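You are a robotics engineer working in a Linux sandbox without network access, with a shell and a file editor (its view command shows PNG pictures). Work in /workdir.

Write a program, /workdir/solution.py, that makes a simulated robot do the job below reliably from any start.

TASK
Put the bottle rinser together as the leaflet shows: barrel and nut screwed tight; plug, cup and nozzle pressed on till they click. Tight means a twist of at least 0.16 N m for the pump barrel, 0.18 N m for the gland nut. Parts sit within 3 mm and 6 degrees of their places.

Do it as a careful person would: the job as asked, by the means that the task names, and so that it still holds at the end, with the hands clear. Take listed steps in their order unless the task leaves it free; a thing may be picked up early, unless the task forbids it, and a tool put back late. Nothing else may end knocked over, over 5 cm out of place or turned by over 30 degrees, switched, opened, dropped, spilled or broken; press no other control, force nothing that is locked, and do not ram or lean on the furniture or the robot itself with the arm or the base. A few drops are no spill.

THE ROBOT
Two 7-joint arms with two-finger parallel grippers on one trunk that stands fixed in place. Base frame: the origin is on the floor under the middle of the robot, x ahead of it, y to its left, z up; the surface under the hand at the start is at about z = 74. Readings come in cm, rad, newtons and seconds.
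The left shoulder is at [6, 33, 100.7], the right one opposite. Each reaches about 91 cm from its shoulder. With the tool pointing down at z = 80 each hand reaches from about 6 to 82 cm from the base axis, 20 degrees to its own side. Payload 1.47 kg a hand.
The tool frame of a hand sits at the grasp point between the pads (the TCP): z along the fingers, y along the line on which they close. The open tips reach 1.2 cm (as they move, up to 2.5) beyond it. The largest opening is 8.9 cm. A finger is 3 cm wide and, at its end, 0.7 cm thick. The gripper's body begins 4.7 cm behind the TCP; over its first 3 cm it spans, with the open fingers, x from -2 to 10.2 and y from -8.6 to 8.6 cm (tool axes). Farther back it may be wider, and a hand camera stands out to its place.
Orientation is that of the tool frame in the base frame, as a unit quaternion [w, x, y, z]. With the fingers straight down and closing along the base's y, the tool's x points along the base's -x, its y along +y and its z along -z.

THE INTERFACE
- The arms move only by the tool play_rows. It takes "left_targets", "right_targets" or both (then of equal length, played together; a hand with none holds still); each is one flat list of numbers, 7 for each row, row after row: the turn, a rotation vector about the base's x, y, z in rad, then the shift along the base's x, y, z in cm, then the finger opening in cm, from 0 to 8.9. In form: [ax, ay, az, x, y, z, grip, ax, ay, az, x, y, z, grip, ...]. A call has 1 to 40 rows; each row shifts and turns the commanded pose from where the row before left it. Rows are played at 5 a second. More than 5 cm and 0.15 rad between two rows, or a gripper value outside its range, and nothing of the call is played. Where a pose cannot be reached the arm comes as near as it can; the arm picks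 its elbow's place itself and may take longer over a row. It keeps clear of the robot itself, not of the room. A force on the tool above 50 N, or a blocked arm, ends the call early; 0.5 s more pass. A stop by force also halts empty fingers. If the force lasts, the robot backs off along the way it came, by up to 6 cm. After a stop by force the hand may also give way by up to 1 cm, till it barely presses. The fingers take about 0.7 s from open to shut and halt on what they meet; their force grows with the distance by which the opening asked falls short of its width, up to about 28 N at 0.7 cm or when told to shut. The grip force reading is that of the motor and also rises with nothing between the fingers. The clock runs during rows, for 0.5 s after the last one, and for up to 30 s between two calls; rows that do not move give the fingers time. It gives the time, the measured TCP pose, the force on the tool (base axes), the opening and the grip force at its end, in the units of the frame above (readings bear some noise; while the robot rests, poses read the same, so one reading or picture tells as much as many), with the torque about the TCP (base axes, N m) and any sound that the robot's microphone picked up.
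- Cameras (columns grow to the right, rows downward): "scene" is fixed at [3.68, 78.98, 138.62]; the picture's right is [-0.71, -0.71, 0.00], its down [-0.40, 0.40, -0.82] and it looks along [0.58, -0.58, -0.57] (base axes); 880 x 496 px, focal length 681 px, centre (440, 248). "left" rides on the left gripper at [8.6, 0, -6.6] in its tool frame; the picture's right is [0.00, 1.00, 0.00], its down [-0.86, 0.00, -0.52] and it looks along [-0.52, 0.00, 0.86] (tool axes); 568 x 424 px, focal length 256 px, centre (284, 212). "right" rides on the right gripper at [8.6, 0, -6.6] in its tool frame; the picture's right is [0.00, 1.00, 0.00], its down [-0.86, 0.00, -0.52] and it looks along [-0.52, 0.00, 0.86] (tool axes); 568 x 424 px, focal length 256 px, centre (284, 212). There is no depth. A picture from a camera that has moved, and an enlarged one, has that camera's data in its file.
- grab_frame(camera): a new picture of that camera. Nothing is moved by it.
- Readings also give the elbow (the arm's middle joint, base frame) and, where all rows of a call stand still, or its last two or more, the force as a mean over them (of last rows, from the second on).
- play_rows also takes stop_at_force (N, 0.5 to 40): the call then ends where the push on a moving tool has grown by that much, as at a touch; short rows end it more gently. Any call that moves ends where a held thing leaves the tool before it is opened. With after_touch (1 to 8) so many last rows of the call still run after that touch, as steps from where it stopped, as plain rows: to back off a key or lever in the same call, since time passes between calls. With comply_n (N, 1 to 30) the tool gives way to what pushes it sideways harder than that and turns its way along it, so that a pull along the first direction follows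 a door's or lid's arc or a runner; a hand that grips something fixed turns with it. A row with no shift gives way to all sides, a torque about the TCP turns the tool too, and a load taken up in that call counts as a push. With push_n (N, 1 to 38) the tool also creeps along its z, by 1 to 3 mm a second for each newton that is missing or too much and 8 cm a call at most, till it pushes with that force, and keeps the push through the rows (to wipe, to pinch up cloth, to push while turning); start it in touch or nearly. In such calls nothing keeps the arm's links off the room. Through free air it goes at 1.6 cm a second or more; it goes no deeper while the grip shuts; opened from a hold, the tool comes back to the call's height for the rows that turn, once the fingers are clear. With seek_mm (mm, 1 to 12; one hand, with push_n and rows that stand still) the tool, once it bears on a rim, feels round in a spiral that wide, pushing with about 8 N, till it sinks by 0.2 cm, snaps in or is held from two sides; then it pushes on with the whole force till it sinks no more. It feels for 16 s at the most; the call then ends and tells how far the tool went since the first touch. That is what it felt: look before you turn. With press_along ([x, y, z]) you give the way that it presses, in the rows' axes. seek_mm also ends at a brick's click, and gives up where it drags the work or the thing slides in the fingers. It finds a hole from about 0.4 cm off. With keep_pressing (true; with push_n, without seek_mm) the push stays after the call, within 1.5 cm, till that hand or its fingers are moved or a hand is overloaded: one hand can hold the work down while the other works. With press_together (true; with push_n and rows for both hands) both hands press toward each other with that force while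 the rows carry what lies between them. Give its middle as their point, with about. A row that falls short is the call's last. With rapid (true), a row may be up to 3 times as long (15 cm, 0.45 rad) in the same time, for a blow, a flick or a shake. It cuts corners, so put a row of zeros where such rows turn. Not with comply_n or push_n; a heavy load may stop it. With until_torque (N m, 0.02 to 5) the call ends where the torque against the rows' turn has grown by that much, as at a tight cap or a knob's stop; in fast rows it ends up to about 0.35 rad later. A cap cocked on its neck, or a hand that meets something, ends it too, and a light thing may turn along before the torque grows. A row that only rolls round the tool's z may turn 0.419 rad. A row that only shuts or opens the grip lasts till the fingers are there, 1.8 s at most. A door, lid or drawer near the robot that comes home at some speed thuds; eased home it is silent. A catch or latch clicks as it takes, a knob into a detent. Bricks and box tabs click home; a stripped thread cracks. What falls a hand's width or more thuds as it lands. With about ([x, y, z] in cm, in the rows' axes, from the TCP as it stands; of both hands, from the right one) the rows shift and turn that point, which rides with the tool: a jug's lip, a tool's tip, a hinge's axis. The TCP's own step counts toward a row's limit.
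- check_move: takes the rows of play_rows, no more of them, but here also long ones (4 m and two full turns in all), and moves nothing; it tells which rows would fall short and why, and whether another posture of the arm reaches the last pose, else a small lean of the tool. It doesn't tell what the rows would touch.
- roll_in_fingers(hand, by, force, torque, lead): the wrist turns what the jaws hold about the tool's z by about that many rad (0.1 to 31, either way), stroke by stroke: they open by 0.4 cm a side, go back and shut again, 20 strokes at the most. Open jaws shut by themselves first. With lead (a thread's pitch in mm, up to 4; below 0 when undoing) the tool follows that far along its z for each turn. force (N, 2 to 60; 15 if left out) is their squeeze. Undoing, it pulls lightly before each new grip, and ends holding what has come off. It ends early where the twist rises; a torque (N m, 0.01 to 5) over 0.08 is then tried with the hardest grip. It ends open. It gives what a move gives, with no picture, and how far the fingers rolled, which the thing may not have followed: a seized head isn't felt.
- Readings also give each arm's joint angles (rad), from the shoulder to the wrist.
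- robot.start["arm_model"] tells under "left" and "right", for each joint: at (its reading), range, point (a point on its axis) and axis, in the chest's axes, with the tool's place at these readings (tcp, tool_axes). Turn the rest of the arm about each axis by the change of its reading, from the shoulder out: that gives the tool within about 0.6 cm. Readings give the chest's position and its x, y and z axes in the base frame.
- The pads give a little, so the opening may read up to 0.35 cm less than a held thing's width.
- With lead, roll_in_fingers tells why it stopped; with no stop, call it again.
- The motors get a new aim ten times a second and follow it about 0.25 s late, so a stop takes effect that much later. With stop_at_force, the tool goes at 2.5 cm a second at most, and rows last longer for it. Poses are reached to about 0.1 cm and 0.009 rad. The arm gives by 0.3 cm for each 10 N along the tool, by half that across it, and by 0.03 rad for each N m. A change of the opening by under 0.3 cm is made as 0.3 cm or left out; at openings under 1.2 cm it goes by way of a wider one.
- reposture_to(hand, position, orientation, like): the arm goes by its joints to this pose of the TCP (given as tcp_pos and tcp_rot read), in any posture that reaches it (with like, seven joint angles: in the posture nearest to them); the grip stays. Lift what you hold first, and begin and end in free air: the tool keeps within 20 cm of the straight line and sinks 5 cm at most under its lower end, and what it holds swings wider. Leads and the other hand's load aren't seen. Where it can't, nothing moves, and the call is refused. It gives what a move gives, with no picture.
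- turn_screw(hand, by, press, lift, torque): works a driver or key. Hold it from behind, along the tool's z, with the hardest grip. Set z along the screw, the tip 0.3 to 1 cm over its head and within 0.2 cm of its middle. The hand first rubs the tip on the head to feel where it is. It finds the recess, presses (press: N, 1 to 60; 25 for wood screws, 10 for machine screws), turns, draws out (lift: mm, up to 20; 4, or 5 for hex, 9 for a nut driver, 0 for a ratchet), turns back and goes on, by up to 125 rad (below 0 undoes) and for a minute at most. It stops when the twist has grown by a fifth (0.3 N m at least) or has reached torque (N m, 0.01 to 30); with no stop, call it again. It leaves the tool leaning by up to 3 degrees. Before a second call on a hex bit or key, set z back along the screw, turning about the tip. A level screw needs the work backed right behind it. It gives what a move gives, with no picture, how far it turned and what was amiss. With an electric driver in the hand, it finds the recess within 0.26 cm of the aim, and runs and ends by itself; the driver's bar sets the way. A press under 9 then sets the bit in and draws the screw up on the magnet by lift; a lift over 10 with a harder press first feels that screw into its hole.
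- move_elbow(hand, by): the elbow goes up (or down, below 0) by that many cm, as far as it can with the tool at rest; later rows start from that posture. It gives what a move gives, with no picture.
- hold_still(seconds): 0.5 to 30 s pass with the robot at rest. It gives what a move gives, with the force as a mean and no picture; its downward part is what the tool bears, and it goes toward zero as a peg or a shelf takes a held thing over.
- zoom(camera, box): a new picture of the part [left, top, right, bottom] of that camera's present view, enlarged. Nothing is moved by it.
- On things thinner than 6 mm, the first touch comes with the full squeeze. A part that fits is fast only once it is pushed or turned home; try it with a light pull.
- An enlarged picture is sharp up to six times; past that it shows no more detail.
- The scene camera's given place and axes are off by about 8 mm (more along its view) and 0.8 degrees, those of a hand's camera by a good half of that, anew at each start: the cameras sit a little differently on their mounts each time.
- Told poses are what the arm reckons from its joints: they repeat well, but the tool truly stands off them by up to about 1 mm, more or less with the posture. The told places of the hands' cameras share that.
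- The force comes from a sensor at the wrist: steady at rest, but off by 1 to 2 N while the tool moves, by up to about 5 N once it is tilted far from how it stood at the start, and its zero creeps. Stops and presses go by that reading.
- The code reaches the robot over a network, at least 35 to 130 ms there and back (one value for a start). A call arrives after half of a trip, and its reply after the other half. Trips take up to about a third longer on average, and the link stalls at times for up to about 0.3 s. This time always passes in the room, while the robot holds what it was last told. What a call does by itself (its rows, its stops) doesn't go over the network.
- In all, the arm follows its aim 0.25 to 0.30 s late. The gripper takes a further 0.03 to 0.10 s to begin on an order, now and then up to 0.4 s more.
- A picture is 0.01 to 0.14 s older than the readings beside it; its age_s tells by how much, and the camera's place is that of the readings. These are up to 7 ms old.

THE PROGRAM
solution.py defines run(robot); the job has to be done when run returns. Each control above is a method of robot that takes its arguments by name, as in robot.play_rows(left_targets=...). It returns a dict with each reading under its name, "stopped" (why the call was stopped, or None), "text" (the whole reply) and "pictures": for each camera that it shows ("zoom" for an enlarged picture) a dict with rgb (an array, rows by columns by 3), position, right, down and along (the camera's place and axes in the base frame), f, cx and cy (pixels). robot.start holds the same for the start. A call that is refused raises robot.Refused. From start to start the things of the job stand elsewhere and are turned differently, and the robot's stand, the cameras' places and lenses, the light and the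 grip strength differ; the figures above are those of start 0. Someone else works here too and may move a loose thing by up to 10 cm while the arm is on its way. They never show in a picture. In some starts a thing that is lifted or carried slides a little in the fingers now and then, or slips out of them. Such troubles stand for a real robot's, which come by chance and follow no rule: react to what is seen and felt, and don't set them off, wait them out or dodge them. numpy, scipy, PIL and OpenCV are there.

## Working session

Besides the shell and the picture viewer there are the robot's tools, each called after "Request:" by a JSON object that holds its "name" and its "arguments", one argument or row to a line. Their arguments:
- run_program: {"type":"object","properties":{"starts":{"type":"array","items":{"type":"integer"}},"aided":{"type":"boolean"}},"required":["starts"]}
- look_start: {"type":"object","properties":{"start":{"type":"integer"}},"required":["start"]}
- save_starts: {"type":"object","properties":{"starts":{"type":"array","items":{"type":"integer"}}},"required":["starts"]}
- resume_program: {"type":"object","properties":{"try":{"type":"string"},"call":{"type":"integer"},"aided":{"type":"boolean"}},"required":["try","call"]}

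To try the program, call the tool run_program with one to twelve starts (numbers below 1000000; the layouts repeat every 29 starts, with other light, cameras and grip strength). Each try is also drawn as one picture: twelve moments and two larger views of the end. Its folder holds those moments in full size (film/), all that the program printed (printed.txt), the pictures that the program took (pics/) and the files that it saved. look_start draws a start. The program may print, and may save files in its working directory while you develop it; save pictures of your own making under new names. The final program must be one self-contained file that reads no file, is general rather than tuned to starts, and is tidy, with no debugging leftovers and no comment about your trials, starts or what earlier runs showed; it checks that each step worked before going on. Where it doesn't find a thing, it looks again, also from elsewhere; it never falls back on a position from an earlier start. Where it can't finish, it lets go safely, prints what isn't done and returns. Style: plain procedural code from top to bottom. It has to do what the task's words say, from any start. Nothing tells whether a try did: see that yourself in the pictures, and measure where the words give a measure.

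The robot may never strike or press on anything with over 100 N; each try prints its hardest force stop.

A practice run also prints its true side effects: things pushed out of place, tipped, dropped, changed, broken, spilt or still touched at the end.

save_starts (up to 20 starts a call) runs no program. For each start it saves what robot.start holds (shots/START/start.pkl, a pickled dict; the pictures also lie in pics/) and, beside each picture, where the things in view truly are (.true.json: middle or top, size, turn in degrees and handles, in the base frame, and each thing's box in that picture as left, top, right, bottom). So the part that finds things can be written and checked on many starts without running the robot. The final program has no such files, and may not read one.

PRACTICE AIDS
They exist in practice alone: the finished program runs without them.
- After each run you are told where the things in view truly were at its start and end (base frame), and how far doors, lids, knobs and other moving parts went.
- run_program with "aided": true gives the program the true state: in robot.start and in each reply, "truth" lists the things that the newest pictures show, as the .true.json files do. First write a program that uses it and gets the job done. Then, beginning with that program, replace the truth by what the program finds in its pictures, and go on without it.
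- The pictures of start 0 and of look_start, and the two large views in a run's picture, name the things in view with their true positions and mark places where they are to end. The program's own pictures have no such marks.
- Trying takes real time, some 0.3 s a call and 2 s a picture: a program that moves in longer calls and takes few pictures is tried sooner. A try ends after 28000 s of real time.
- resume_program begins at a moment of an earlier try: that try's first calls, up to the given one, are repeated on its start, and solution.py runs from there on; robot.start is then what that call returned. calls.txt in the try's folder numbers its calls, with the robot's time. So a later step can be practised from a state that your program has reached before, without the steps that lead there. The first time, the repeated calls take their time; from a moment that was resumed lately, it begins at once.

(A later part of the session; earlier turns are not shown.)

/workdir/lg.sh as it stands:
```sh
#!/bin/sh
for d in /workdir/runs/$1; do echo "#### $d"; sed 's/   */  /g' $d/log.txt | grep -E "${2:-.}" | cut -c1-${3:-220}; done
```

Request:
{"name": "run_program", "arguments": {
  "starts": [1,2,3,4,5,6,7,8,9,10,11,12],
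  "aided": true
}}

```text
start 1: the program ran to its end; ended at 1935 s after 1380 calls; force stops 0; side effects: none; picture: runs/034_start1/film.png
truly, at the start (base frame, cm): rinser bowl middle [68.4, 14.3, 77.0], turned -89.0 degrees; strainer ring middle [45.8, 46.2, 75.2], turned -173.0 degrees; seal ring middle [50.6, 35.6, 75.2], turned -99.0 degrees; valve ball middle [65.7, -5.9, 75.7], turned 95.0 degrees; spring middle [58.0, -13.6, 77.2], turned 60.0 degrees; plunger middle [73.5, -9.0, 79.7], turned 90.0 degrees; guide bush middle [60.1, -18.8, 76.1], turned 101.0 degrees; drip grid middle [64.0, 51.4, 76.2], turned -17.0 degrees; drain plug middle [59.4, -9.0, 76.2], turned 40.0 degrees; pump barrel middle [72.0, -2.8, 78.7], turned 148.0 degrees; gland nut middle [62.0, -25.3, 74.8], turned -148.0 degrees; bottle cup middle [72.8, -20.2, 76.8], turned -95.0 degrees; spray nozzle middle [57.9, -2.2, 76.3], turned -18.0 degrees; pump board middle [63.5, -9.0, 75.2], turned -90.0 degrees; grid board middle [64.0, 41.5, 74.8], turned -90.0 degrees
truly, at the end (base frame, cm): rinser bowl middle [35.7, 7.5, 77.0], turned -138.0 degrees; strainer ring middle [35.7, 7.4, 76.0], turned 102.0 degrees; seal ring middle [35.7, 7.4, 75.6], turned -141.0 degrees; spring middle [35.8, 7.4, 79.4], turned 60.0 degrees; plunger middle [35.7, 7.5, 86.4], turned 103.0 degrees; guide bush middle [35.7, 7.4, 83.9], turned 99.0 degrees; drip grid middle [35.7, 7.5, 80.7], turned 5.0 degrees; drain plug middle [30.6, 5.6, 76.0], turned 35.0 degrees; pump barrel middle [35.7, 7.5, 79.7], turned 41.0 degrees; gland nut middle [35.7, 7.5, 83.3], turned -153.0 degrees; bottle cup middle [40.1, -20.0, 75.8], turned -108.0 degrees; spray nozzle middle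 [57.9, -2.2, 76.3], turned -18.0 degrees; muslin middle [35.0, -53.3, 75.9], its own corners [[25.5, -57.3, 74.1], [29.8, -50.0, 74.1], [40.3, -50.8, 74.1], [34.4, -60.4, 74.2]], 23% lying open; blue glass cloth middle [52.6, -55.7, 76.0], its own corners [[52.3, -56.0, 74.1], [57.0, -44.0, 75.8], [57.8, -48.5, 77.1], [42.7, -61.3, 74.1]], 22% lying open; grid board middle [64.0, 41.5, 74.8], turned -90.0 degrees
the left hand was stopped: stopped in row 4 (left hand): the held thing left the tool; the commanded pose is now the measured one
the left hand was stopped: stopped in row 4 (left hand): the held thing left the tool; the commanded pose is now the measured one
the seal is not seen between the fingers
the seal is not seen between the fingers
the seal is not seen between the fingers
the seal is not seen between the fingers
the seal is not seen between the fingers
the right hand was stopped: stopped in row 4 (right hand): the held thing left the tool; the commanded pose is now the measured one
the right hand can't reach the seat of the cup
the right hand can't reach the seat of the cup
the right hand can't reach the seat of the cup
the right hand can't reach the seat of the cup
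the right hand can't reach the seat of the cup
Not fitted: cup, nozzle

start 2: the program ran to its end; ended at 1675 s after 1048 calls; force stops 0; side effects: none; picture: runs/034_start2/film.png
truly, at the start (base frame, cm): rinser bowl middle [64.0, 6.6, 77.0], turned -2.0 degrees; strainer ring middle [42.9, 37.5, 75.7], turned -111.0 degrees; seal ring middle [51.3, 28.1, 75.2], turned 173.0 degrees; valve ball middle [56.5, -10.7, 75.7], turned 95.0 degrees; spring middle [61.1, -21.4, 77.2], turned -90.0 degrees; plunger middle [73.5, -19.0, 79.7], turned 90.0 degrees; guide bush middle [53.1, -36.0, 75.1], turned 170.0 degrees; drip grid middle [63.9, 29.1, 76.2], turned 87.0 degrees; drain plug middle [46.9, -16.6, 74.9], turned 108.0 degrees; pump barrel middle [69.4, -8.3, 78.7], turned 121.0 degrees; gland nut middle [54.0, -27.9, 75.9], turned 92.0 degrees; bottle cup middle [67.4, -27.2, 76.8], turned -91.0 degrees; spray nozzle middle [65.2, -35.5, 75.3], turned 155.0 degrees; pump board middle [63.5, -19.0, 75.2], turned -90.0 degrees; grid board middle [59.4, 29.3, 74.8], turned -93.0 degrees
truly, at the end (base frame, cm): rinser bowl middle [36.1, 0.0, 77.0], turned -126.0 degrees; strainer ring middle [36.0, 0.0, 76.0], turned 70.0 degrees; seal ring middle [36.1, -0.1, 75.6], turned 7.0 degrees; valve ball middle [36.0, -0.1, 77.5], turned 102.0 degrees; spring middle [36.0, 0.0, 79.4], turned -93.0 degrees; plunger middle [36.1, 0.0, 86.4], turned 72.0 degrees; guide bush middle [36.1, 0.0, 83.9], turned 130.0 degrees; drip grid middle [36.0, 0.0, 80.7], turned -25.0 degrees; drain plug middle [31.5, -2.9, 76.1], turned 17.0 degrees; pump barrel middle [36.1, 0.0, 79.7], turned 42.0 degrees; gland nut middle [36.1, 0.0, 83.3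], turned 80.0 degrees; bottle cup middle [36.1, 0.0, 88.3], turned -51.0 degrees; spray nozzle middle [36.1, 0.0, 91.4], turned -136.0 degrees; muslin middle [35.0, -63.3, 75.9], its own corners [[25.5, -67.3, 74.1], [29.8, -60.0, 74.1], [40.3, -60.8, 74.1], [34.4, -70.4, 74.2]], 23% lying open; blue glass cloth middle [52.6, -65.7, 76.0], its own corners [[52.3, -66.0, 74.1], [57.0, -54.0, 75.8], [57.8, -58.5, 77.1], [42.7, -71.3, 74.1]], 22% lying open; grid board middle [59.4, 29.3, 74.8], turned -93.0 degrees
the plug is no longer where it was
the plug is no longer where it was
the seal is not seen between the fingers
The rinser is together.

start 3: the program ran to its end; ended at 633 s after 401 calls; force stops 0; side effects: none; picture: runs/034_start3/film.png
truly, at the start (base frame, cm): rinser bowl middle [64.7, 12.3, 77.0], turned 89.0 degrees; strainer ring middle [48.8, 38.3, 76.0], turned -164.0 degrees; seal ring middle [55.9, 48.2, 74.9], turned 104.0 degrees; valve ball middle [64.8, -17.1, 75.7], turned -144.0 degrees; spring middle [50.9, -30.2, 76.2], turned 72.0 degrees; plunger middle [73.5, -14.0, 79.7], turned 90.0 degrees; guide bush middle [64.1, -3.4, 76.1], turned 110.0 degrees; drip grid middle [68.5, 36.5, 76.2], turned 90.0 degrees; drain plug middle [56.3, -4.6, 76.2], turned -129.0 degrees; pump barrel middle [81.0, 2.8, 75.7], turned -2.0 degrees; gland nut middle [58.3, -27.4, 75.5], turned 18.0 degrees; bottle cup middle [80.7, -22.3, 75.8], turned 143.0 degrees; spray nozzle middle [53.5, -10.7, 76.3], turned 50.0 degrees; grid board middle [64.0, 36.5, 74.8], turned -90.0 degrees
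truly, at the end (base frame, cm): rinser bowl middle [34.9, 4.0, 77.0], turned 90.0 degrees; strainer ring middle [34.8, 3.9, 76.0], turned 137.0 degrees; seal ring middle [55.9, 48.2, 74.9], turned 104.0 degrees; valve ball middle [64.8, -17.1, 75.7], turned -144.0 degrees; spring middle [50.9, -30.2, 76.2], turned 72.0 degrees; plunger middle [73.5, -14.0, 79.7], turned 90.0 degrees; guide bush middle [64.1, -3.4, 76.1], turned 110.0 degrees; drip grid middle [68.5, 36.5, 76.2], turned 90.0 degrees; drain plug middle [37.2, 9.8, 76.4], turned 162.0 degrees; pump barrel middle [81.0, 2.8, 75.7], turned -2.0 degrees; gland nut middle [58.3, -27.4, 75.5], turned 18.0 degrees; bottle cup middle [80.7, -22.3, 75.8], turned 143.0 degrees; spray nozzle middle [53.5, -10.7, 76.3], turned 50.0 degrees; muslin middle [35.0, -58.3, 75.9], its own corners [[25.5, -62.3, 74.1], [29.8, -55.0, 74.1], [40.3, -55.9, 74.1], [34.4, -65.4, 74.2]], 23% lying open; blue glass cloth middle [52.5, -60.7, 76.0], its own corners [[52.3, -61.0, 74.1], [56.9, -49.0, 75.8], [57.7, -53.5, 77.1], [42.7, -66.3, 74.1]], 22% lying open; grid board middle [64.0, 36.5, 74.8], turned -90.0 degrees
the plug did not click in
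the fingers can't get at the plug
the fingers can't get at the plug
the fingers can't get at the plug
the plug is no longer where it was
the fingers can't get at the plug
Not fitted: plug, seal, barrel, ball, spring, plunger, bush, nut, grid, cup, nozzle

start 4: the program ran to its end; ended at 724 s after 491 calls; force stops 0; side effects: none; picture: runs/034_start4/film.png
truly, at the start (base frame, cm): rinser bowl middle [55.1, 4.3, 77.0], turned -93.0 degrees; strainer ring middle [48.4, 43.9, 75.7], turned 147.0 degrees; seal ring middle [50.4, 27.1, 75.2], turned -151.0 degrees; valve ball middle [50.2, -26.1, 75.7], turned -141.0 degrees; spring middle [50.6, -19.9, 77.2], turned 161.0 degrees; plunger middle [73.3, -19.8, 79.7], turned 91.0 degrees; guide bush middle [59.1, -8.9, 76.1], turned -23.0 degrees; drip grid middle [68.5, 31.5, 76.2], turned 90.0 degrees; drain plug middle [61.4, -14.9, 76.2], turned 11.0 degrees; pump barrel middle [76.1, -7.9, 78.7], turned -120.0 degrees; gland nut middle [56.9, -27.4, 75.8], turned -88.0 degrees; bottle cup middle [74.5, -30.8, 76.8], turned 54.0 degrees; spray nozzle middle [54.3, -16.2, 76.3], turned -96.0 degrees; pump board middle [63.3, -19.9, 75.2], turned -89.0 degrees; grid board middle [64.0, 31.5, 74.8], turned -90.0 degrees; muslin middle [35.0, -63.3, 75.9], its own corners [[25.5, -67.3, 74.1], [29.8, -60.0, 74.1], [40.3, -60.8, 74.1], [34.4, -70.4, 74.2]], 23% lying open
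truly, at the end (base frame, cm): rinser bowl middle [35.4, 0.6, 77.0], turned -92.0 degrees; strainer ring middle [35.5, 0.6, 76.0], turned 120.0 degrees; seal ring middle [35.4, 0.5, 75.6], turned 165.0 degrees; valve ball middle [50.2, -26.1, 75.7], turned -141.0 degrees; spring middle [50.6, -19.9, 77.2], turned 161.0 degrees; plunger middle [73.3, -19.8, 79.7], turned 91.0 degrees; guide bush middle [59.1, -8.9, 76.1], turned -23.0 degrees; drip grid middle [68.5, 31.5, 76.2], turned 90.0 degrees; drain plug middle [33.3, -4.4, 76.1], turned 55.0 degrees; pump barrel middle [76.1, -7.9, 78.7], turned -120.0 degrees; gland nut middle [56.9, -27.4, 75.8], turned -88.0 degrees; bottle cup middle [74.5, -30.8, 76.8], turned 54.0 degrees; spray nozzle middle [54.3, -16.2, 76.3], turned -96.0 degrees; muslin middle [35.0, -63.3, 75.9], its own corners [[25.5, -67.3, 74.1], [29.8, -60.0, 74.1], [40.3, -60.8, 74.1], [34.4, -70.4, 74.2]], 23% lying open; blue glass cloth middle [52.6, -65.7, 76.0], its own corners [[52.3, -66.0, 74.1], [57.0, -54.0, 75.8], [57.8, -58.5, 77.1], [42.7, -71.3, 74.1]], 22% lying open
the seal doesn't lie flat round the boss
the seal is nowhere to be seen
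Not fitted: seal, barrel, ball, spring, plunger, bush, nut, grid, cup, nozzle

start 5: the program ran to its end; ended at 987 s after 741 calls; force stops 2, the hardest at 50 N; side effects: none; picture: runs/034_start5/film.png
truly, at the start (base frame, cm): rinser bowl middle [64.8, 18.3, 77.0], turned -91.0 degrees; strainer ring middle [46.9, 55.0, 75.2], turned -173.0 degrees; seal ring middle [55.5, 40.1, 75.2], turned -140.0 degrees; valve ball middle [50.3, -13.2, 75.7], turned 136.0 degrees; spring middle [58.8, -2.0, 77.2], turned -148.0 degrees; plunger middle [74.1, -8.7, 79.7], turned 90.0 degrees; guide bush middle [61.2, -9.4, 76.1], turned -13.0 degrees; drip grid middle [68.5, 42.5, 76.2], turned 89.0 degrees; drain plug middle [55.1, -10.4, 76.2], turned -24.0 degrees; pump barrel middle [52.1, 9.8, 75.7], turned -179.0 degrees; gland nut middle [64.2, -17.2, 75.8], turned 90.0 degrees; bottle cup middle [68.9, 0.6, 76.8], turned 72.0 degrees; spray nozzle middle [63.8, -23.7, 75.3], turned -164.0 degrees; pump board middle [64.1, -8.7, 75.2], turned -90.0 degrees
truly, at the end (base frame, cm): rinser bowl middle [40.2, -19.9, 77.0], turned -108.0 degrees; strainer ring middle [40.1, -19.9, 76.0], turned 92.0 degrees; seal ring middle [40.1, -19.9, 75.6], turned 162.0 degrees; valve ball middle [50.3, -13.2, 75.7], turned 136.0 degrees; spring middle [58.8, -2.0, 77.2], turned -148.0 degrees; plunger middle [74.1, -8.7, 79.7], turned 90.0 degrees; guide bush middle [61.2, -9.4, 76.1], turned -13.0 degrees; drip grid middle [68.5, 42.5, 76.2], turned 89.0 degrees; drain plug middle [36.8, -24.0, 76.0], turned 10.0 degrees; pump barrel middle [40.2, -19.9, 80.6], turned -90.0 degrees; gland nut middle [64.2, -17.2, 75.8], turned 90.0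 degrees; bottle cup middle [68.9, 0.6, 76.8], turned 72.0 degrees; spray nozzle middle [63.8, -23.7, 75.3], turned -164.0 degrees; muslin middle [35.0, -53.3, 75.9], its own corners [[25.5, -57.3, 74.1], [29.8, -50.0, 74.1], [40.3, -50.8, 74.1], [34.4, -60.4, 74.2]], 23% lying open; blue glass cloth middle [52.6, -55.7, 76.0], its own corners [[52.3, -56.0, 74.1], [57.0, -44.0, 75.8], [57.8, -48.5, 77.1], [42.7, -61.3, 74.1]], 22% lying open; grid board middle [64.0, 42.6, 74.8], turned -91.0 degrees
the seal is not seen between the fingers
the barrel is no longer where it was
the bowl is not in sight
the bowl is not in sight
the bowl is not in sight
the bowl is not in sight
the bowl is not where it was
Not fitted: barrel, ball, spring, plunger, bush, nut, grid, cup, nozzle

start 6: the program ran to its end; ended at 1385 s after 988 calls; force stops 0; side effects: none; picture: runs/034_start6/film.png
truly, at the start (base frame, cm): rinser bowl middle [71.9, 7.5, 77.0], turned -87.0 degrees; strainer ring middle [54.4, 40.9, 76.2], turned -6.0 degrees; seal ring middle [67.4, 20.8, 74.9], turned -99.0 degrees; valve ball middle [63.1, -30.7, 75.7], turned -95.0 degrees; spring middle [58.7, -14.8, 77.2], turned 66.0 degrees; plunger middle [78.7, -19.6, 79.7], turned 87.0 degrees; guide bush middle [69.2, -14.8, 76.1], turned 91.0 degrees; drip grid middle [71.4, 36.6, 76.2], turned 158.0 degrees; drain plug middle [63.2, -26.9, 76.2], turned -150.0 degrees; pump barrel middle [65.6, -2.6, 75.7], turned -180.0 degrees; gland nut middle [54.7, -8.9, 75.6], turned -129.0 degrees; bottle cup middle [76.3, -29.2, 76.8], turned -138.0 degrees; spray nozzle middle [59.8, -23.1, 76.3], turned 100.0 degrees; pump board middle [68.7, -19.1, 75.2], turned -93.0 degrees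; grid board middle [67.4, 33.0, 74.8], turned -100.0 degrees
truly, at the end (base frame, cm): rinser bowl middle [37.2, -0.1, 77.0], turned -145.0 degrees; strainer ring middle [37.2, -0.1, 76.0], turned -125.0 degrees; seal ring middle [37.2, -0.2, 75.6], turned -129.0 degrees; valve ball middle [37.2, -0.2, 77.5], turned -103.0 degrees; spring middle [37.2, -0.1, 79.4], turned 70.0 degrees; plunger middle [37.2, -0.1, 86.4], turned 85.0 degrees; guide bush middle [37.2, -0.1, 83.9], turned 86.0 degrees; drip grid middle [37.2, -0.1, 80.7], turned 27.0 degrees; drain plug middle [32.0, -1.3, 76.0], turned -141.0 degrees; pump barrel middle [37.2, -0.1, 79.7], turned -139.0 degrees; gland nut middle [37.2, -0.1, 83.3], turned -156.0 degrees; bottle cup middle [37.2, -0.1, 88.3], turned -84.0 degrees; spray nozzle middle [37.2, -0.1, 91.4], turned 142.0 degrees; muslin middle [40.0, -63.3, 75.9], its own corners [[30.5, -67.3, 74.1], [34.8, -60.0, 74.1], [45.3, -60.8, 74.1], [39.4, -70.4, 74.2]], 23% lying open; blue glass cloth middle [57.6, -65.7, 76.0], its own corners [[57.3, -66.0, 74.1], [62.0, -54.0, 75.8], [62.8, -58.5, 77.1], [47.7, -71.3, 74.1]], 22% lying open
The rinser is together.

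start 7: the program ran to its end; ended at 598 s after 428 calls; force stops 0; side effects: none; picture: runs/034_start7/film.png
truly, at the start (base frame, cm): rinser bowl middle [66.4, 16.5, 77.0], turned -4.0 degrees; strainer ring middle [50.1, 39.9, 75.2], turned -14.0 degrees; seal ring middle [62.7, 30.5, 75.0], turned -153.0 degrees; valve ball middle [56.6, -1.4, 75.7], turned 18.0 degrees; spring middle [65.9, -25.0, 76.2], turned 17.0 degrees; plunger middle [78.5, -9.0, 79.7], turned 90.0 degrees; guide bush middle [53.4, -18.8, 75.5], turned 100.0 degrees; drip grid middle [69.6, 45.2, 76.2], turned -89.0 degrees; drain plug middle [61.8, -12.5, 76.2], turned 103.0 degrees; pump barrel middle [75.9, 0.1, 78.7], turned 169.0 degrees; gland nut middle [65.9, 0.1, 75.8], turned 79.0 degrees; bottle cup middle [76.4, -17.5, 76.8], turned -45.0 degrees; spray nozzle middle [63.4, -7.2, 76.3], turned 27.0 degrees; pump board middle [68.5, -9.0, 75.2], turned -90.0 degrees; muslin middle [40.0, -53.3, 75.9], its own corners [[30.5, -57.3, 74.1], [34.8, -50.0, 74.1], [45.3, -50.9, 74.1], [39.4, -60.4, 74.2]], 23% lying open
truly, at the end (base frame, cm): rinser bowl middle [36.7, 0.8, 77.0], turned -5.0 degrees; strainer ring middle [36.7, 0.8, 76.0], turned -76.0 degrees; seal ring middle [36.8, 0.9, 76.9], turned -150.0 degrees; valve ball middle [56.6, -1.4, 75.7], turned 18.0 degrees; spring middle [65.9, -25.0, 76.2], turned 17.0 degrees; plunger middle [78.5, -9.0, 79.7], turned 90.0 degrees; guide bush middle [53.4, -18.8, 75.5], turned 100.0 degrees; drip grid middle [69.6, 45.2, 76.2], turned -89.0 degrees; drain plug middle [41.5, -1.6, 76.1], turned -125.0 degrees; pump barrel middle [75.9, 0.1, 78.7], turned 169.0 degrees; gland nut middle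 [65.9, 0.1, 75.8], turned 79.0 degrees; bottle cup middle [76.4, -17.5, 76.8], turned -45.0 degrees; spray nozzle middle [63.4, -7.2, 76.3], turned 27.0 degrees; muslin middle [40.0, -53.3, 75.9], its own corners [[30.5, -57.3, 74.1], [34.8, -50.0, 74.1], [45.3, -50.9, 74.1], [39.4, -60.4, 74.2]], 23% lying open; blue glass cloth middle [57.5, -55.7, 76.0], its own corners [[57.3, -56.0, 74.1], [61.9, -44.0, 75.8], [62.7, -48.5, 77.1], [47.7, -61.3, 74.1]], 22% lying open
the seal is not seen between the fingers
the seal is nowhere to be seen
Not fitted: seal, barrel, ball, spring, plunger, bush, nut, grid, cup, nozzle

start 8: the program ran to its end; ended at 1841 s after 1344 calls; force stops 0; side effects: none; picture: runs/034_start8/film.png
truly, at the start (base frame, cm): rinser bowl middle [69.0, 19.4, 77.0], turned 86.0 degrees; strainer ring middle [43.5, 51.3, 75.2], turned 67.0 degrees; seal ring middle [48.7, 43.3, 74.9], turned 100.0 degrees; valve ball middle [50.7, -10.4, 75.7], turned -87.0 degrees; spring middle [47.2, 6.2, 75.0], turned 94.0 degrees; plunger middle [73.5, -4.0, 79.7], turned 90.0 degrees; guide bush middle [53.0, -19.0, 75.1], turned -19.0 degrees; drip grid middle [64.1, 42.6, 76.2], turned 87.0 degrees; drain plug middle [59.3, 6.7, 76.2], turned -4.0 degrees; pump barrel middle [68.9, 4.8, 78.7], turned 11.0 degrees; gland nut middle [57.5, 1.0, 75.8], turned -21.0 degrees; bottle cup middle [66.5, -14.2, 76.8], turned -57.0 degrees; spray nozzle middle [64.9, -4.6, 76.3], turned -6.0 degrees; pump board middle [63.5, -4.0, 75.2], turned -90.0 degrees; muslin middle [35.0, -48.3, 75.9], its own corners [[25.5, -52.3, 74.1], [29.8, -45.0, 74.1], [40.3, -45.8, 74.1], [34.4, -55.4, 74.2]], 23% lying open; blue glass cloth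 middle [52.6, -50.7, 76.0], its own corners [[52.3, -51.0, 74.1], [57.0, -39.0, 75.8], [57.8, -43.5, 77.1], [42.7, -56.3, 74.1]], 22% lying open
truly, at the end (base frame, cm): rinser bowl middle [35.6, -7.6, 77.0], turned 21.0 degrees; strainer ring middle [35.5, -7.7, 76.0], turned -88.0 degrees; seal ring middle [35.7, -7.6, 75.6], turned 60.0 degrees; valve ball middle [35.5, -7.5, 77.5], turned -88.0 degrees; spring middle [35.5, -7.6, 79.4], turned 7.0 degrees; guide bush middle [35.6, -7.6, 83.9], turned -18.0 degrees; drip grid middle [35.7, -7.6, 80.7], turned 68.0 degrees; drain plug middle [41.0, -7.7, 76.0], turned -162.0 degrees; pump barrel middle [35.6, -7.6, 79.7], turned -76.0 degrees; gland nut middle [35.6, -7.6, 83.3], turned -53.0 degrees; bottle cup middle [35.6, -7.7, 88.4], turned -169.0 degrees; spray nozzle middle [64.9, -4.6, 76.3], turned -6.0 degrees; muslin middle [35.0, -48.3, 75.9], its own corners [[25.5, -52.3, 74.1], [29.8, -45.0, 74.1], [40.3, -45.8, 74.1], [34.4, -55.4, 74.2]], 23% lying open; blue glass cloth middle [52.6, -50.7, 76.0], its own corners [[52.3, -51.0, 74.1], [57.0, -39.0, 75.8], [57.8, -43.5, 77.1], [42.7, -56.3, 74.1]], 22% lying open; grid board middle [64.0, 46.5, 74.8], turned -90.0 degrees
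the seal is not seen between the fingers
the cup won't go in
the bowl is not in sight
the bowl is not in sight
the bowl is not in sight
the bowl is not in sight
no hand can look at the cup
Not fitted: cup, nozzle

start 9: the program did not end by itself; ended at 111 s after 60 calls; force stops 0; side effects: none; picture: runs/034_start9/film.png
truly, at the start (base frame, cm): rinser bowl middle [65.2, 21.9, 77.0], turned 178.0 degrees; strainer ring middle [53.9, 58.1, 76.2], turned 9.0 degrees; seal ring middle [48.6, 39.9, 75.0], turned 15.0 degrees; valve ball middle [53.2, 0.8, 75.7], turned 69.0 degrees; spring middle [63.7, -14.9, 77.2], turned -22.0 degrees; plunger middle [73.5, -4.0, 79.7], turned 90.0 degrees; guide bush middle [58.7, 3.2, 76.1], turned 34.0 degrees; drip grid middle [67.7, 48.2, 76.2], turned 93.0 degrees; drain plug middle [49.9, -3.5, 76.2], turned 58.0 degrees; pump barrel middle [70.7, 1.9, 78.7], turned 17.0 degrees; gland nut middle [53.4, -19.8, 74.8], turned 144.0 degrees; bottle cup middle [70.3, -20.1, 75.8], turned -47.0 degrees; spray nozzle middle [60.2, -19.7, 75.3], turned -129.0 degrees; pump board middle [63.5, -4.0, 75.2], turned -90.0 degrees; muslin middle [35.0, -48.3, 75.9], its own corners [[25.5, -52.3, 74.1], [29.8, -45.0, 74.1], [40.3, -45.8, 74.1], [34.4, -55.4, 74.2]], 23% lying open; blue glass cloth middle [52.6, -50.7, 76.0], its own corners [[52.3, -51.0, 74.1], [57.0, -39.0, 75.8], [57.8, -43.5, 77.1], [42.7, -56.3, 74.1]], 22% lying open
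truly, at the end (base frame, cm): rinser bowl middle [65.2, 21.9, 77.0], turned 178.0 degrees; strainer ring middle [53.9, 58.1, 76.2], turned 9.0 degrees; seal ring middle [48.6, 39.9, 75.0], turned 15.0 degrees; valve ball middle [53.2, 0.8, 75.7], turned 69.0 degrees; spring middle [63.7, -14.9, 77.2], turned -22.0 degrees; plunger middle [73.5, -4.0, 79.7], turned 90.0 degrees; guide bush middle [58.7, 3.2, 76.1], turned 34.0 degrees; drip grid middle [67.7, 48.2, 76.2], turned 93.0 degrees; drain plug middle [49.9, -3.5, 76.2], turned 58.0 degrees; pump barrel middle [70.7, 1.9, 78.7], turned 17.0 degrees; gland nut middle [53.4, -19.8, 74.8], turned 144.0 degrees; bottle cup middle [70.3, -20.1, 75.8], turned -47.0 degrees; spray nozzle middle [60.2, -19.7, 75.3], turned -129.0 degrees; muslin middle [35.0, -48.3, 75.9], its own corners [[25.5, -52.3, 74.1], [29.8, -45.0, 74.1], [40.3, -45.8, 74.1], [34.4, -55.4, 74.2]], 23% lying open; grid board middle [63.2, 48.0, 74.8], turned -87.0 degrees; bottle rinser leaflet middle [89.7, 29.4, 87.3], turned -91.0 degrees

start 10: the program ran to its end; ended at 679 s after 485 calls; force stops 0; side effects: none; picture: runs/034_start10/film.png
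truly, at the start (base frame, cm): rinser bowl middle [62.5, 6.7, 77.0], turned 103.0 degrees; strainer ring middle [44.9, 36.3, 75.2], turned 151.0 degrees; seal ring middle [53.2, 26.5, 75.2], turned 90.0 degrees; valve ball middle [60.2, -35.5, 74.7], turned 160.0 degrees; spring middle [59.2, -9.4, 77.2], turned -67.0 degrees; plunger middle [73.5, -19.0, 79.7], turned 90.0 degrees; guide bush middle [58.7, -16.8, 76.1], turned -169.0 degrees; drip grid middle [68.5, 31.5, 76.2], turned 90.0 degrees; drain plug middle [52.7, -18.8, 76.3], turned -175.0 degrees; pump barrel middle [77.0, -8.4, 78.7], turned -175.0 degrees; gland nut middle [65.8, -32.2, 75.6], turned 129.0 degrees; bottle cup middle [77.2, -28.6, 76.8], turned -35.0 degrees; spray nozzle middle [62.4, -22.4, 76.3], turned -89.0 degrees; pump board middle [63.5, -19.0, 75.2], turned -90.0 degrees
truly, at the end (base frame, cm): rinser bowl middle [35.9, 0.9, 77.0], turned 104.0 degrees; strainer ring middle [35.8, 1.0, 76.0], turned 107.0 degrees; seal ring middle [52.9, 26.5, 75.2], turned 98.0 degrees; valve ball middle [60.2, -35.5, 74.7], turned 160.0 degrees; spring middle [59.2, -9.4, 77.2], turned -67.0 degrees; plunger middle [73.5, -19.0, 79.7], turned 90.0 degrees; guide bush middle [58.7, -16.8, 76.1], turned -169.0 degrees; drip grid middle [68.2, 31.5, 76.2], turned 90.0 degrees; drain plug middle [36.6, 6.2, 76.1], turned -105.0 degrees; pump barrel middle [77.0, -8.4, 78.7], turned -175.0 degrees; gland nut middle [65.8, -32.2, 75.6], turned 129.0 degrees; bottle cup middle [77.2, -28.6, 76.8], turned -35.0 degrees; spray nozzle middle [62.4, -22.4, 76.3], turned -89.0 degrees; muslin middle [35.0, -63.3, 75.9], its own corners [[25.5, -67.3, 74.1], [29.8, -60.0, 74.1], [40.3, -60.8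, 74.1], [34.4, -70.4, 74.2]], 23% lying open; blue glass cloth middle [52.6, -65.7, 76.0], its own corners [[52.3, -66.0, 74.1], [57.0, -54.0, 75.8], [57.8, -58.5, 77.1], [42.7, -71.3, 74.1]], 22% lying open
the left hand was stopped: stopped in row 4 (left hand): the held thing left the tool; the commanded pose is now the measured one
the left hand was stopped: stopped in row 4 (left hand): the held thing left the tool; the commanded pose is now the measured one
the left hand was stopped: stopped in row 4 (left hand): the held thing left the tool; the commanded pose is now the measured one
the left hand was stopped: stopped in row 3 (left hand): the held thing left the tool; the commanded pose is now the measured one
the left hand was stopped: stopped in row 4 (left hand): the held thing left the tool; the commanded pose is now the measured one
the left hand was stopped: stopped in row 3 (left hand): the held thing left the tool; the commanded pose is now the measured one
Not fitted: seal, barrel, ball, spring, plunger, bush, nut, grid, cup, nozzle

start 11: the program ran to its end; ended at 1468 s after 997 calls; force stops 0; side effects: none; picture: runs/034_start11/film.png
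truly, at the start (base frame, cm): rinser bowl middle [70.8, 19.0, 77.0], turned -86.0 degrees; strainer ring middle [53.4, 52.1, 76.1], turned 47.0 degrees; seal ring middle [64.4, 37.7, 75.2], turned 43.0 degrees; valve ball middle [57.2, -15.3, 75.7], turned -179.0 degrees; spring middle [63.7, -9.8, 77.2], turned 167.0 degrees; plunger middle [78.6, -9.2, 79.7], turned 89.0 degrees; guide bush middle [68.7, -4.7, 76.1], turned -5.0 degrees; drip grid middle [72.9, 52.9, 76.2], turned -171.0 degrees; drain plug middle [62.3, -2.4, 76.2], turned -168.0 degrees; pump barrel middle [62.7, 8.4, 75.7], turned -179.0 degrees; gland nut middle [55.9, -23.8, 74.8], turned 29.0 degrees; bottle cup middle [80.4, -3.0, 76.8], turned 169.0 degrees; spray nozzle middle [67.8, -20.2, 76.3], turned -93.0 degrees; pump board middle [68.6, -8.9, 75.2], turned -91.0 degrees; muslin middle [40.0, -53.3, 75.9], its own corners [[30.5, -57.3, 74.1], [34.8, -50.0, 74.1], [45.3, -50.8, 74.1], [39.4, -60.4, 74.2]], 23% lying open; blue glass cloth middle [57.6, -55.7, 76.0], its own corners [[57.3, -56.0, 74.1], [62.0, -44.0, 75.8], [62.8, -48.5, 77.1], [47.7, -61.3, 74.1]], 22% lying open
truly, at the end (base frame, cm): rinser bowl middle [37.6, 0.0, 77.0], turned -157.0 degrees; strainer ring middle [37.7, 0.0, 76.0], turned -102.0 degrees; seal ring middle [37.6, -0.1, 75.6], turned -85.0 degrees; valve ball middle [37.7, 0.0, 77.5], turned -149.0 degrees; spring middle [37.7, 0.0, 79.4], turned 139.0 degrees; guide bush middle [37.7, 0.0, 83.9], turned -38.0 degrees; drip grid middle [37.6, 0.0, 80.7], turned -175.0 degrees; drain plug middle [32.2, -0.1, 76.1], turned -142.0 degrees; pump barrel middle [37.6, 0.0, 79.7], turned 84.0 degrees; gland nut middle [37.6, 0.0, 83.3], turned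 -30.0 degrees; bottle cup middle [80.4, -3.0, 76.8], turned 169.0 degrees; spray nozzle middle [67.8, -20.2, 76.3], turned -93.0 degrees; muslin middle [40.0, -53.3, 75.9], its own corners [[30.5, -57.3, 74.1], [34.8, -50.0, 74.1], [45.3, -50.8, 74.1], [39.4, -60.4, 74.2]], 23% lying open; blue glass cloth middle [57.6, -55.7, 76.0], its own corners [[57.3, -56.0, 74.1], [62.0, -44.0, 75.8], [62.8, -48.5, 77.1], [47.7, -61.3, 74.1]], 22% lying open
the left hand was stopped: stopped in row 10 (left hand): the held thing left the tool; the commanded pose is now the measured one
it found no way there; nothing moved
no hand can look at the cup
the bowl is not in sight
the cup is no longer where it was
the bowl is not in sight
no hand can look at the cup
Not fitted: cup, nozzle

start 12: the program ran to its end; ended at 1409 s after 1005 calls; force stops 0; side effects: none; picture: runs/034_start12/film.png
truly, at the start (base frame, cm): rinser bowl middle [56.5, 17.7, 77.0], turned 179.0 degrees; strainer ring middle [48.5, 52.7, 75.8], turned 53.0 degrees; seal ring middle [55.3, 32.5, 75.2], turned -59.0 degrees; valve ball middle [59.4, -10.7, 75.7], turned 130.0 degrees; spring middle [47.0, -11.0, 75.0], turned -85.0 degrees; plunger middle [73.5, -9.0, 79.7], turned 90.0 degrees; guide bush middle [65.6, -6.1, 76.1], turned -17.0 degrees; drip grid middle [68.0, 48.9, 76.2], turned -95.0 degrees; drain plug middle [54.6, -5.1, 76.2], turned -60.0 degrees; pump barrel middle [72.7, -4.3, 78.7], turned -53.0 degrees; gland nut middle [61.2, -19.4, 75.8], turned -123.0 degrees; bottle cup middle [78.5, -18.2, 75.8], turned -44.0 degrees; spray nozzle middle [51.3, -16.7, 76.3], turned 86.0 degrees; pump board middle [63.5, -9.0, 75.2], turned -90.0 degrees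; blue glass cloth middle [52.6, -55.7, 76.0], its own corners [[52.3, -56.0, 74.1], [57.0, -44.0, 75.8], [57.8, -48.5, 77.1], [42.7, -61.3, 74.1]], 22% lying open; muslin middle [35.0, -53.3, 75.9], its own corners [[25.5, -57.3, 74.1], [29.8, -50.0, 74.1], [40.3, -50.8, 74.1], [34.4, -60.4, 74.2]], 23% lying open
truly, at the end (base frame, cm): rinser bowl middle [36.5, 8.7, 77.0], turned 134.0 degrees; strainer ring middle [36.5, 8.6, 76.0], turned -32.0 degrees; seal ring middle [36.5, 8.6, 75.6], turned -152.0 degrees; valve ball middle [36.6, 8.6, 77.5], turned 133.0 degrees; spring middle [36.5, 8.7, 79.4], turned 41.0 degrees; plunger middle [36.5, 8.7, 86.4], turned 85.0 degrees; guide bush middle [36.5, 8.7, 83.9], turned -48.0 degrees; drip grid middle [36.9, 30.5, 75.2], turned 99.0 degrees; drain plug middle [34.5, 13.7, 76.0], turned -85.0 degrees; pump barrel middle [36.5, 8.7, 79.7], turned 8.0 degrees; gland nut middle [36.5, 8.7, 83.3], turned -136.0 degrees; bottle cup middle [78.5, -18.2, 75.8], turned -44.0 degrees; spray nozzle middle [51.3, -16.7, 76.3], turned 86.0 degrees; muslin middle [35.0, -53.3, 75.9], its own corners [[25.5, -57.3, 74.1], [29.8, -50.0, 74.1], [40.3, -50.8, 74.1], [34.4, -60.4, 74.2]], 23% lying open; blue glass cloth middle [52.6, -55.7, 76.0], its own corners [[52.3, -56.0, 74.1], [57.0, -44.0, 75.8], [57.8, -48.5, 77.1], [42.7, -61.3, 74.1]], 22% lying open; grid board middle [64.0, 41.5, 74.8], turned -90.0 degrees
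the barrel is no longer where it was
the bowl is not in sight
the bowl is not in sight
the left hand was stopped: stopped in row 4 (left hand): the held thing left the tool; the commanded pose is now the measured one
the bowl is not in sight
the bowl is not in sight
the left hand was stopped: stopped in row 5 (left hand): the held thing left the tool; the commanded pose is now the measured one
Not fitted: grid, cup, nozzle
```

```bash
cd /workdir; ./lg.sh '034_start*' '!!|CRASH|END|tighten' 200
```

```text
#### /workdir/runs/034_start1
[142s #73] !! the left hand was stopped: stopped in row 4 (left hand): the held thing left the tool; the commanded pose is now the measured one
[211s #122] !! the left hand was stopped: stopped in row 4 (left hand): the held thing left the tool; the commanded pose is now the measured one
[522s #347] !! the seal is not seen between the fingers
[594s #402] !! the seal is not seen between the fingers
[654s #452] !! the seal is not seen between the fingers
[724s #503] !! the seal is not seen between the fingers
[792s #553] !! the seal is not seen between the fingers
[1141s #785]  tighten 0.31 [0.00 0.16 0.18 0.22 0.22 0.23 0.31 -0.01] z [0.0 -0.1 -0.1 -0.1 -0.1 -0.1 -0.1 -0.1]
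[1604s #1117]  tighten 0.17 [0.00 0.06 0.06 0.08 0.09 0.12 0.14 0.18 0.24 0.24 0.21 0.06] z [0.0 -0.0 -0.1 -0.0 -0.0 -0.0 -0.0 -0.1 -0.1 -0.1 -0.2 -0.1]
[1633s #1145]  tighten 0.23 [0.00 0.24 0.25 0.22 0.28 0.05] z [0.0 -0.1 -0.1 -0.2 -0.2 -0.2]
[1730s #1208] !! the right hand was stopped: stopped in row 4 (right hand): the held thing left the tool; the commanded pose is now the measured one
[1787s #1258] !! the right hand can't reach the seat of the cup
[1823s #1287] !! the right hand can't reach the seat of the cup
[1854s #1314] !! the right hand can't reach the seat of the cup
[1887s #1341] !! the right hand can't reach the seat of the cup
[1918s #1368] !! the right hand can't reach the seat of the cup
[1935s #1380] !! Not fitted: cup, nozzle
[1935s #1380] END cpu 173
#### /workdir/runs/034_start10
[363s #238] !! the left hand was stopped: stopped in row 4 (left hand): the held thing left the tool; the commanded pose is now the measured one
[422s #287] !! the left hand was stopped: stopped in row 4 (left hand): the held thing left the tool; the commanded pose is now the measured one
[486s #336] !! the left hand was stopped: stopped in row 4 (left hand): the held thing left the tool; the commanded pose is now the measured one
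[548s #385] !! the left hand was stopped: stopped in row 3 (left hand): the held thing left the tool; the commanded pose is now the measured one
[609s #433] !! the left hand was stopped: stopped in row 4 (left hand): the held thing left the tool; the commanded pose is now the measured one
[672s #482] !! the left hand was stopped: stopped in row 3 (left hand): the held thing left the tool; the commanded pose is now the measured one
[679s #485] !! Not fitted: seal, barrel, ball, spring, plunger, bush, nut, grid, cup, nozzle
[679s #485] END cpu 111
#### /workdir/runs/034_start11
[660s #436]  tighten 0.29 [0.00 0.20 0.22 0.26 0.27 0.29 0.00] z [0.0 0.0 -0.0 -0.0 -0.0 -0.0 -0.0]
[1090s #745]  tighten 0.26 [0.00 0.21 0.20 0.22 0.27 0.01] z [0.0 -0.0 -0.1 -0.1 -0.0 -0.0]
[1127s #768] !! the left hand was stopped: stopped in row 10 (left hand): the held thing left the tool; the commanded pose is now the measured one
[1260s #867] !! it found no way there; nothing moved
[1280s #876] !! no hand can look at the cup
[1337s #923] !! the bowl is not in sight
[1368s #937] !! the cup is no longer where it was
[1434s #984] !! the bowl is not in sight
[1456s #994] !! no hand can look at the cup
[1468s #997] !! Not fitted: cup, nozzle
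[1468s #997] END cpu 92
#### /workdir/runs/034_start12
[485s #331] !! the barrel is no longer where it was
[684s #457]  tighten 0.28 [0.00 0.19 0.20 0.23 0.26 0.28 -0.01] z [0.0 0.0 0.0 0.0 0.0 -0.0 0.0]
[1128s #792]  tighten 0.24 [0.00 0.17 0.17 0.15 0.19 0.23 0.22 0.21 0.22 0.24 0.18 -0.00] z [0.0 -0.1 -0.1 -0.1 -0.1 -0.1 -0.2 -0.3 -0.3 -0.3 -0.4 -0.4]
[1172s #818] !! the bowl is not in sight
[1218s #852] !! the bowl is not in sight
[1258s #881] !! the left hand was stopped: stopped in row 4 (left hand): the held thing left the tool; the commanded pose is now the measured one
[1318s #938] !! the bowl is not in sight
[1363s #972] !! the bowl is not in sight
[1401s #1001] !! the left hand was stopped: stopped in row 5 (left hand): the held thing left the tool; the commanded pose is now the measured one
[1409s #1005] !! Not fitted: grid, cup, nozzle
[1409s #1005] END cpu 86
#### /workdir/runs/034_start2
[316s #182] !! the plug is no longer where it was
[338s #194] !! the plug is no longer where it was
[508s #310] !! the seal is not seen between the fingers
[853s #513]  tighten 0.28 [0.00 0.21 0.24 0.26 0.29 0.01] z [0.0 0.0 0.0 0.0 -0.0 0.0]
[1388s #856]  tighten 0.28 [0.00 0.18 0.20 0.19 0.22 0.21 0.25 0.20 0.28 -0.02] z [0.0 -0.1 -0.1 -0.2 -0.2 -0.2 -0.2 -0.3 -0.3 -0.3]
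[1675s #1048] !! The rinser is together.
[1675s #1048] END cpu 92
#### /workdir/runs/034_start3
[370s #235] !! the plug did not click in
[380s #243] !! the fingers can't get at the plug
[400s #257] !! the fingers can't get at the plug
[471s #309] !! the fingers can't get at the plug
[614s #390] !! the plug is no longer where it was
[625s #398] !! the fingers can't get at the plug
[633s #401] !! Not fitted: plug, seal, barrel, ball, spring, plunger, bush, nut, grid, cup, nozzle
[633s #401] END cpu 105
#### /workdir/runs/034_start4
[488s #324] !! the seal doesn't lie flat round the boss
[718s #488] !! the seal is nowhere to be seen
[724s #491] !! Not fitted: seal, barrel, ball, spring, plunger, bush, nut, grid, cup, nozzle
[724s #491] END cpu 97
#### /workdir/runs/034_start5
[389s #252] !! the seal is not seen between the fingers
[517s #357] !! the barrel is no longer where it was
[619s #442] !! the bowl is not in sight
[802s #581] !! the bowl is not in sight
[843s #617] !! the bowl is not in sight
[931s #695] !! the bowl is not in sight
[972s #731] !! the bowl is not where it was
[987s #741] !! Not fitted: barrel, ball, spring, plunger, bush, nut, grid, cup, nozzle
[987s #741] END cpu 119
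#### /workdir/runs/034_start6
[676s #448]  tighten 0.28 [0.00 0.15 0.11 0.14 0.18 0.20 0.22 0.24 0.26 0.28 -0.00] z [0.0 -0.0 -0.0 -0.1 -0.1 -0.1 -0.1 -0.1 -0.1 -0.1 -0.1]
[1136s #785]  tighten 0.29 [0.00 0.18 0.22 0.30 0.01] z [0.0 -0.0 -0.0 -0.0 -0.0]
[1385s #988] !! The rinser is together.
[1385s #988] END cpu 75
#### /workdir/runs/034_start7
[390s #262] !! the seal is not seen between the fingers
[591s #425] !! the seal is nowhere to be seen
[598s #428] !! Not fitted: seal, barrel, ball, spring, plunger, bush, nut, grid, cup, nozzle
[598s #428] END cpu 97
#### /workdir/runs/034_start8
[384s #247] !! the seal is not seen between the fingers
[709s #470]  tighten 0.24 [0.00 0.15 0.18 0.20 0.21 0.21 0.14 0.12 0.10 0.19 0.24 -0.01] z [0.0 0.0 -0.0 -0.0 -0.0 -0.0 -0.1 -0.1 -0.2 -0.2 -0.3 -0.2]
[1182s #811]  tighten 0.23 [0.00 0.16 0.18 0.15 0.11 0.16 0.21 0.23 0.21 0.23 0.21 0.00] z [0.0 -0.1 -0.1 -0.1 -0.2 -0.2 -0.2 -0.3 -0.3 -0.3 -0.4 -0.4]
[1372s #970] !! the cup won't go in
[1408s #1006] !! the bowl is not in sight
[1533s #1110] !! the bowl is not in sight
[1587s #1157] !! the bowl is not in sight
[1727s #1273] !! the bowl is not in sight
[1829s #1341] !! no hand can look at the cup
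[1841s #1344] !! Not fitted: cup, nozzle
[1841s #1344] END cpu 116
#### /workdir/runs/034_start9
```

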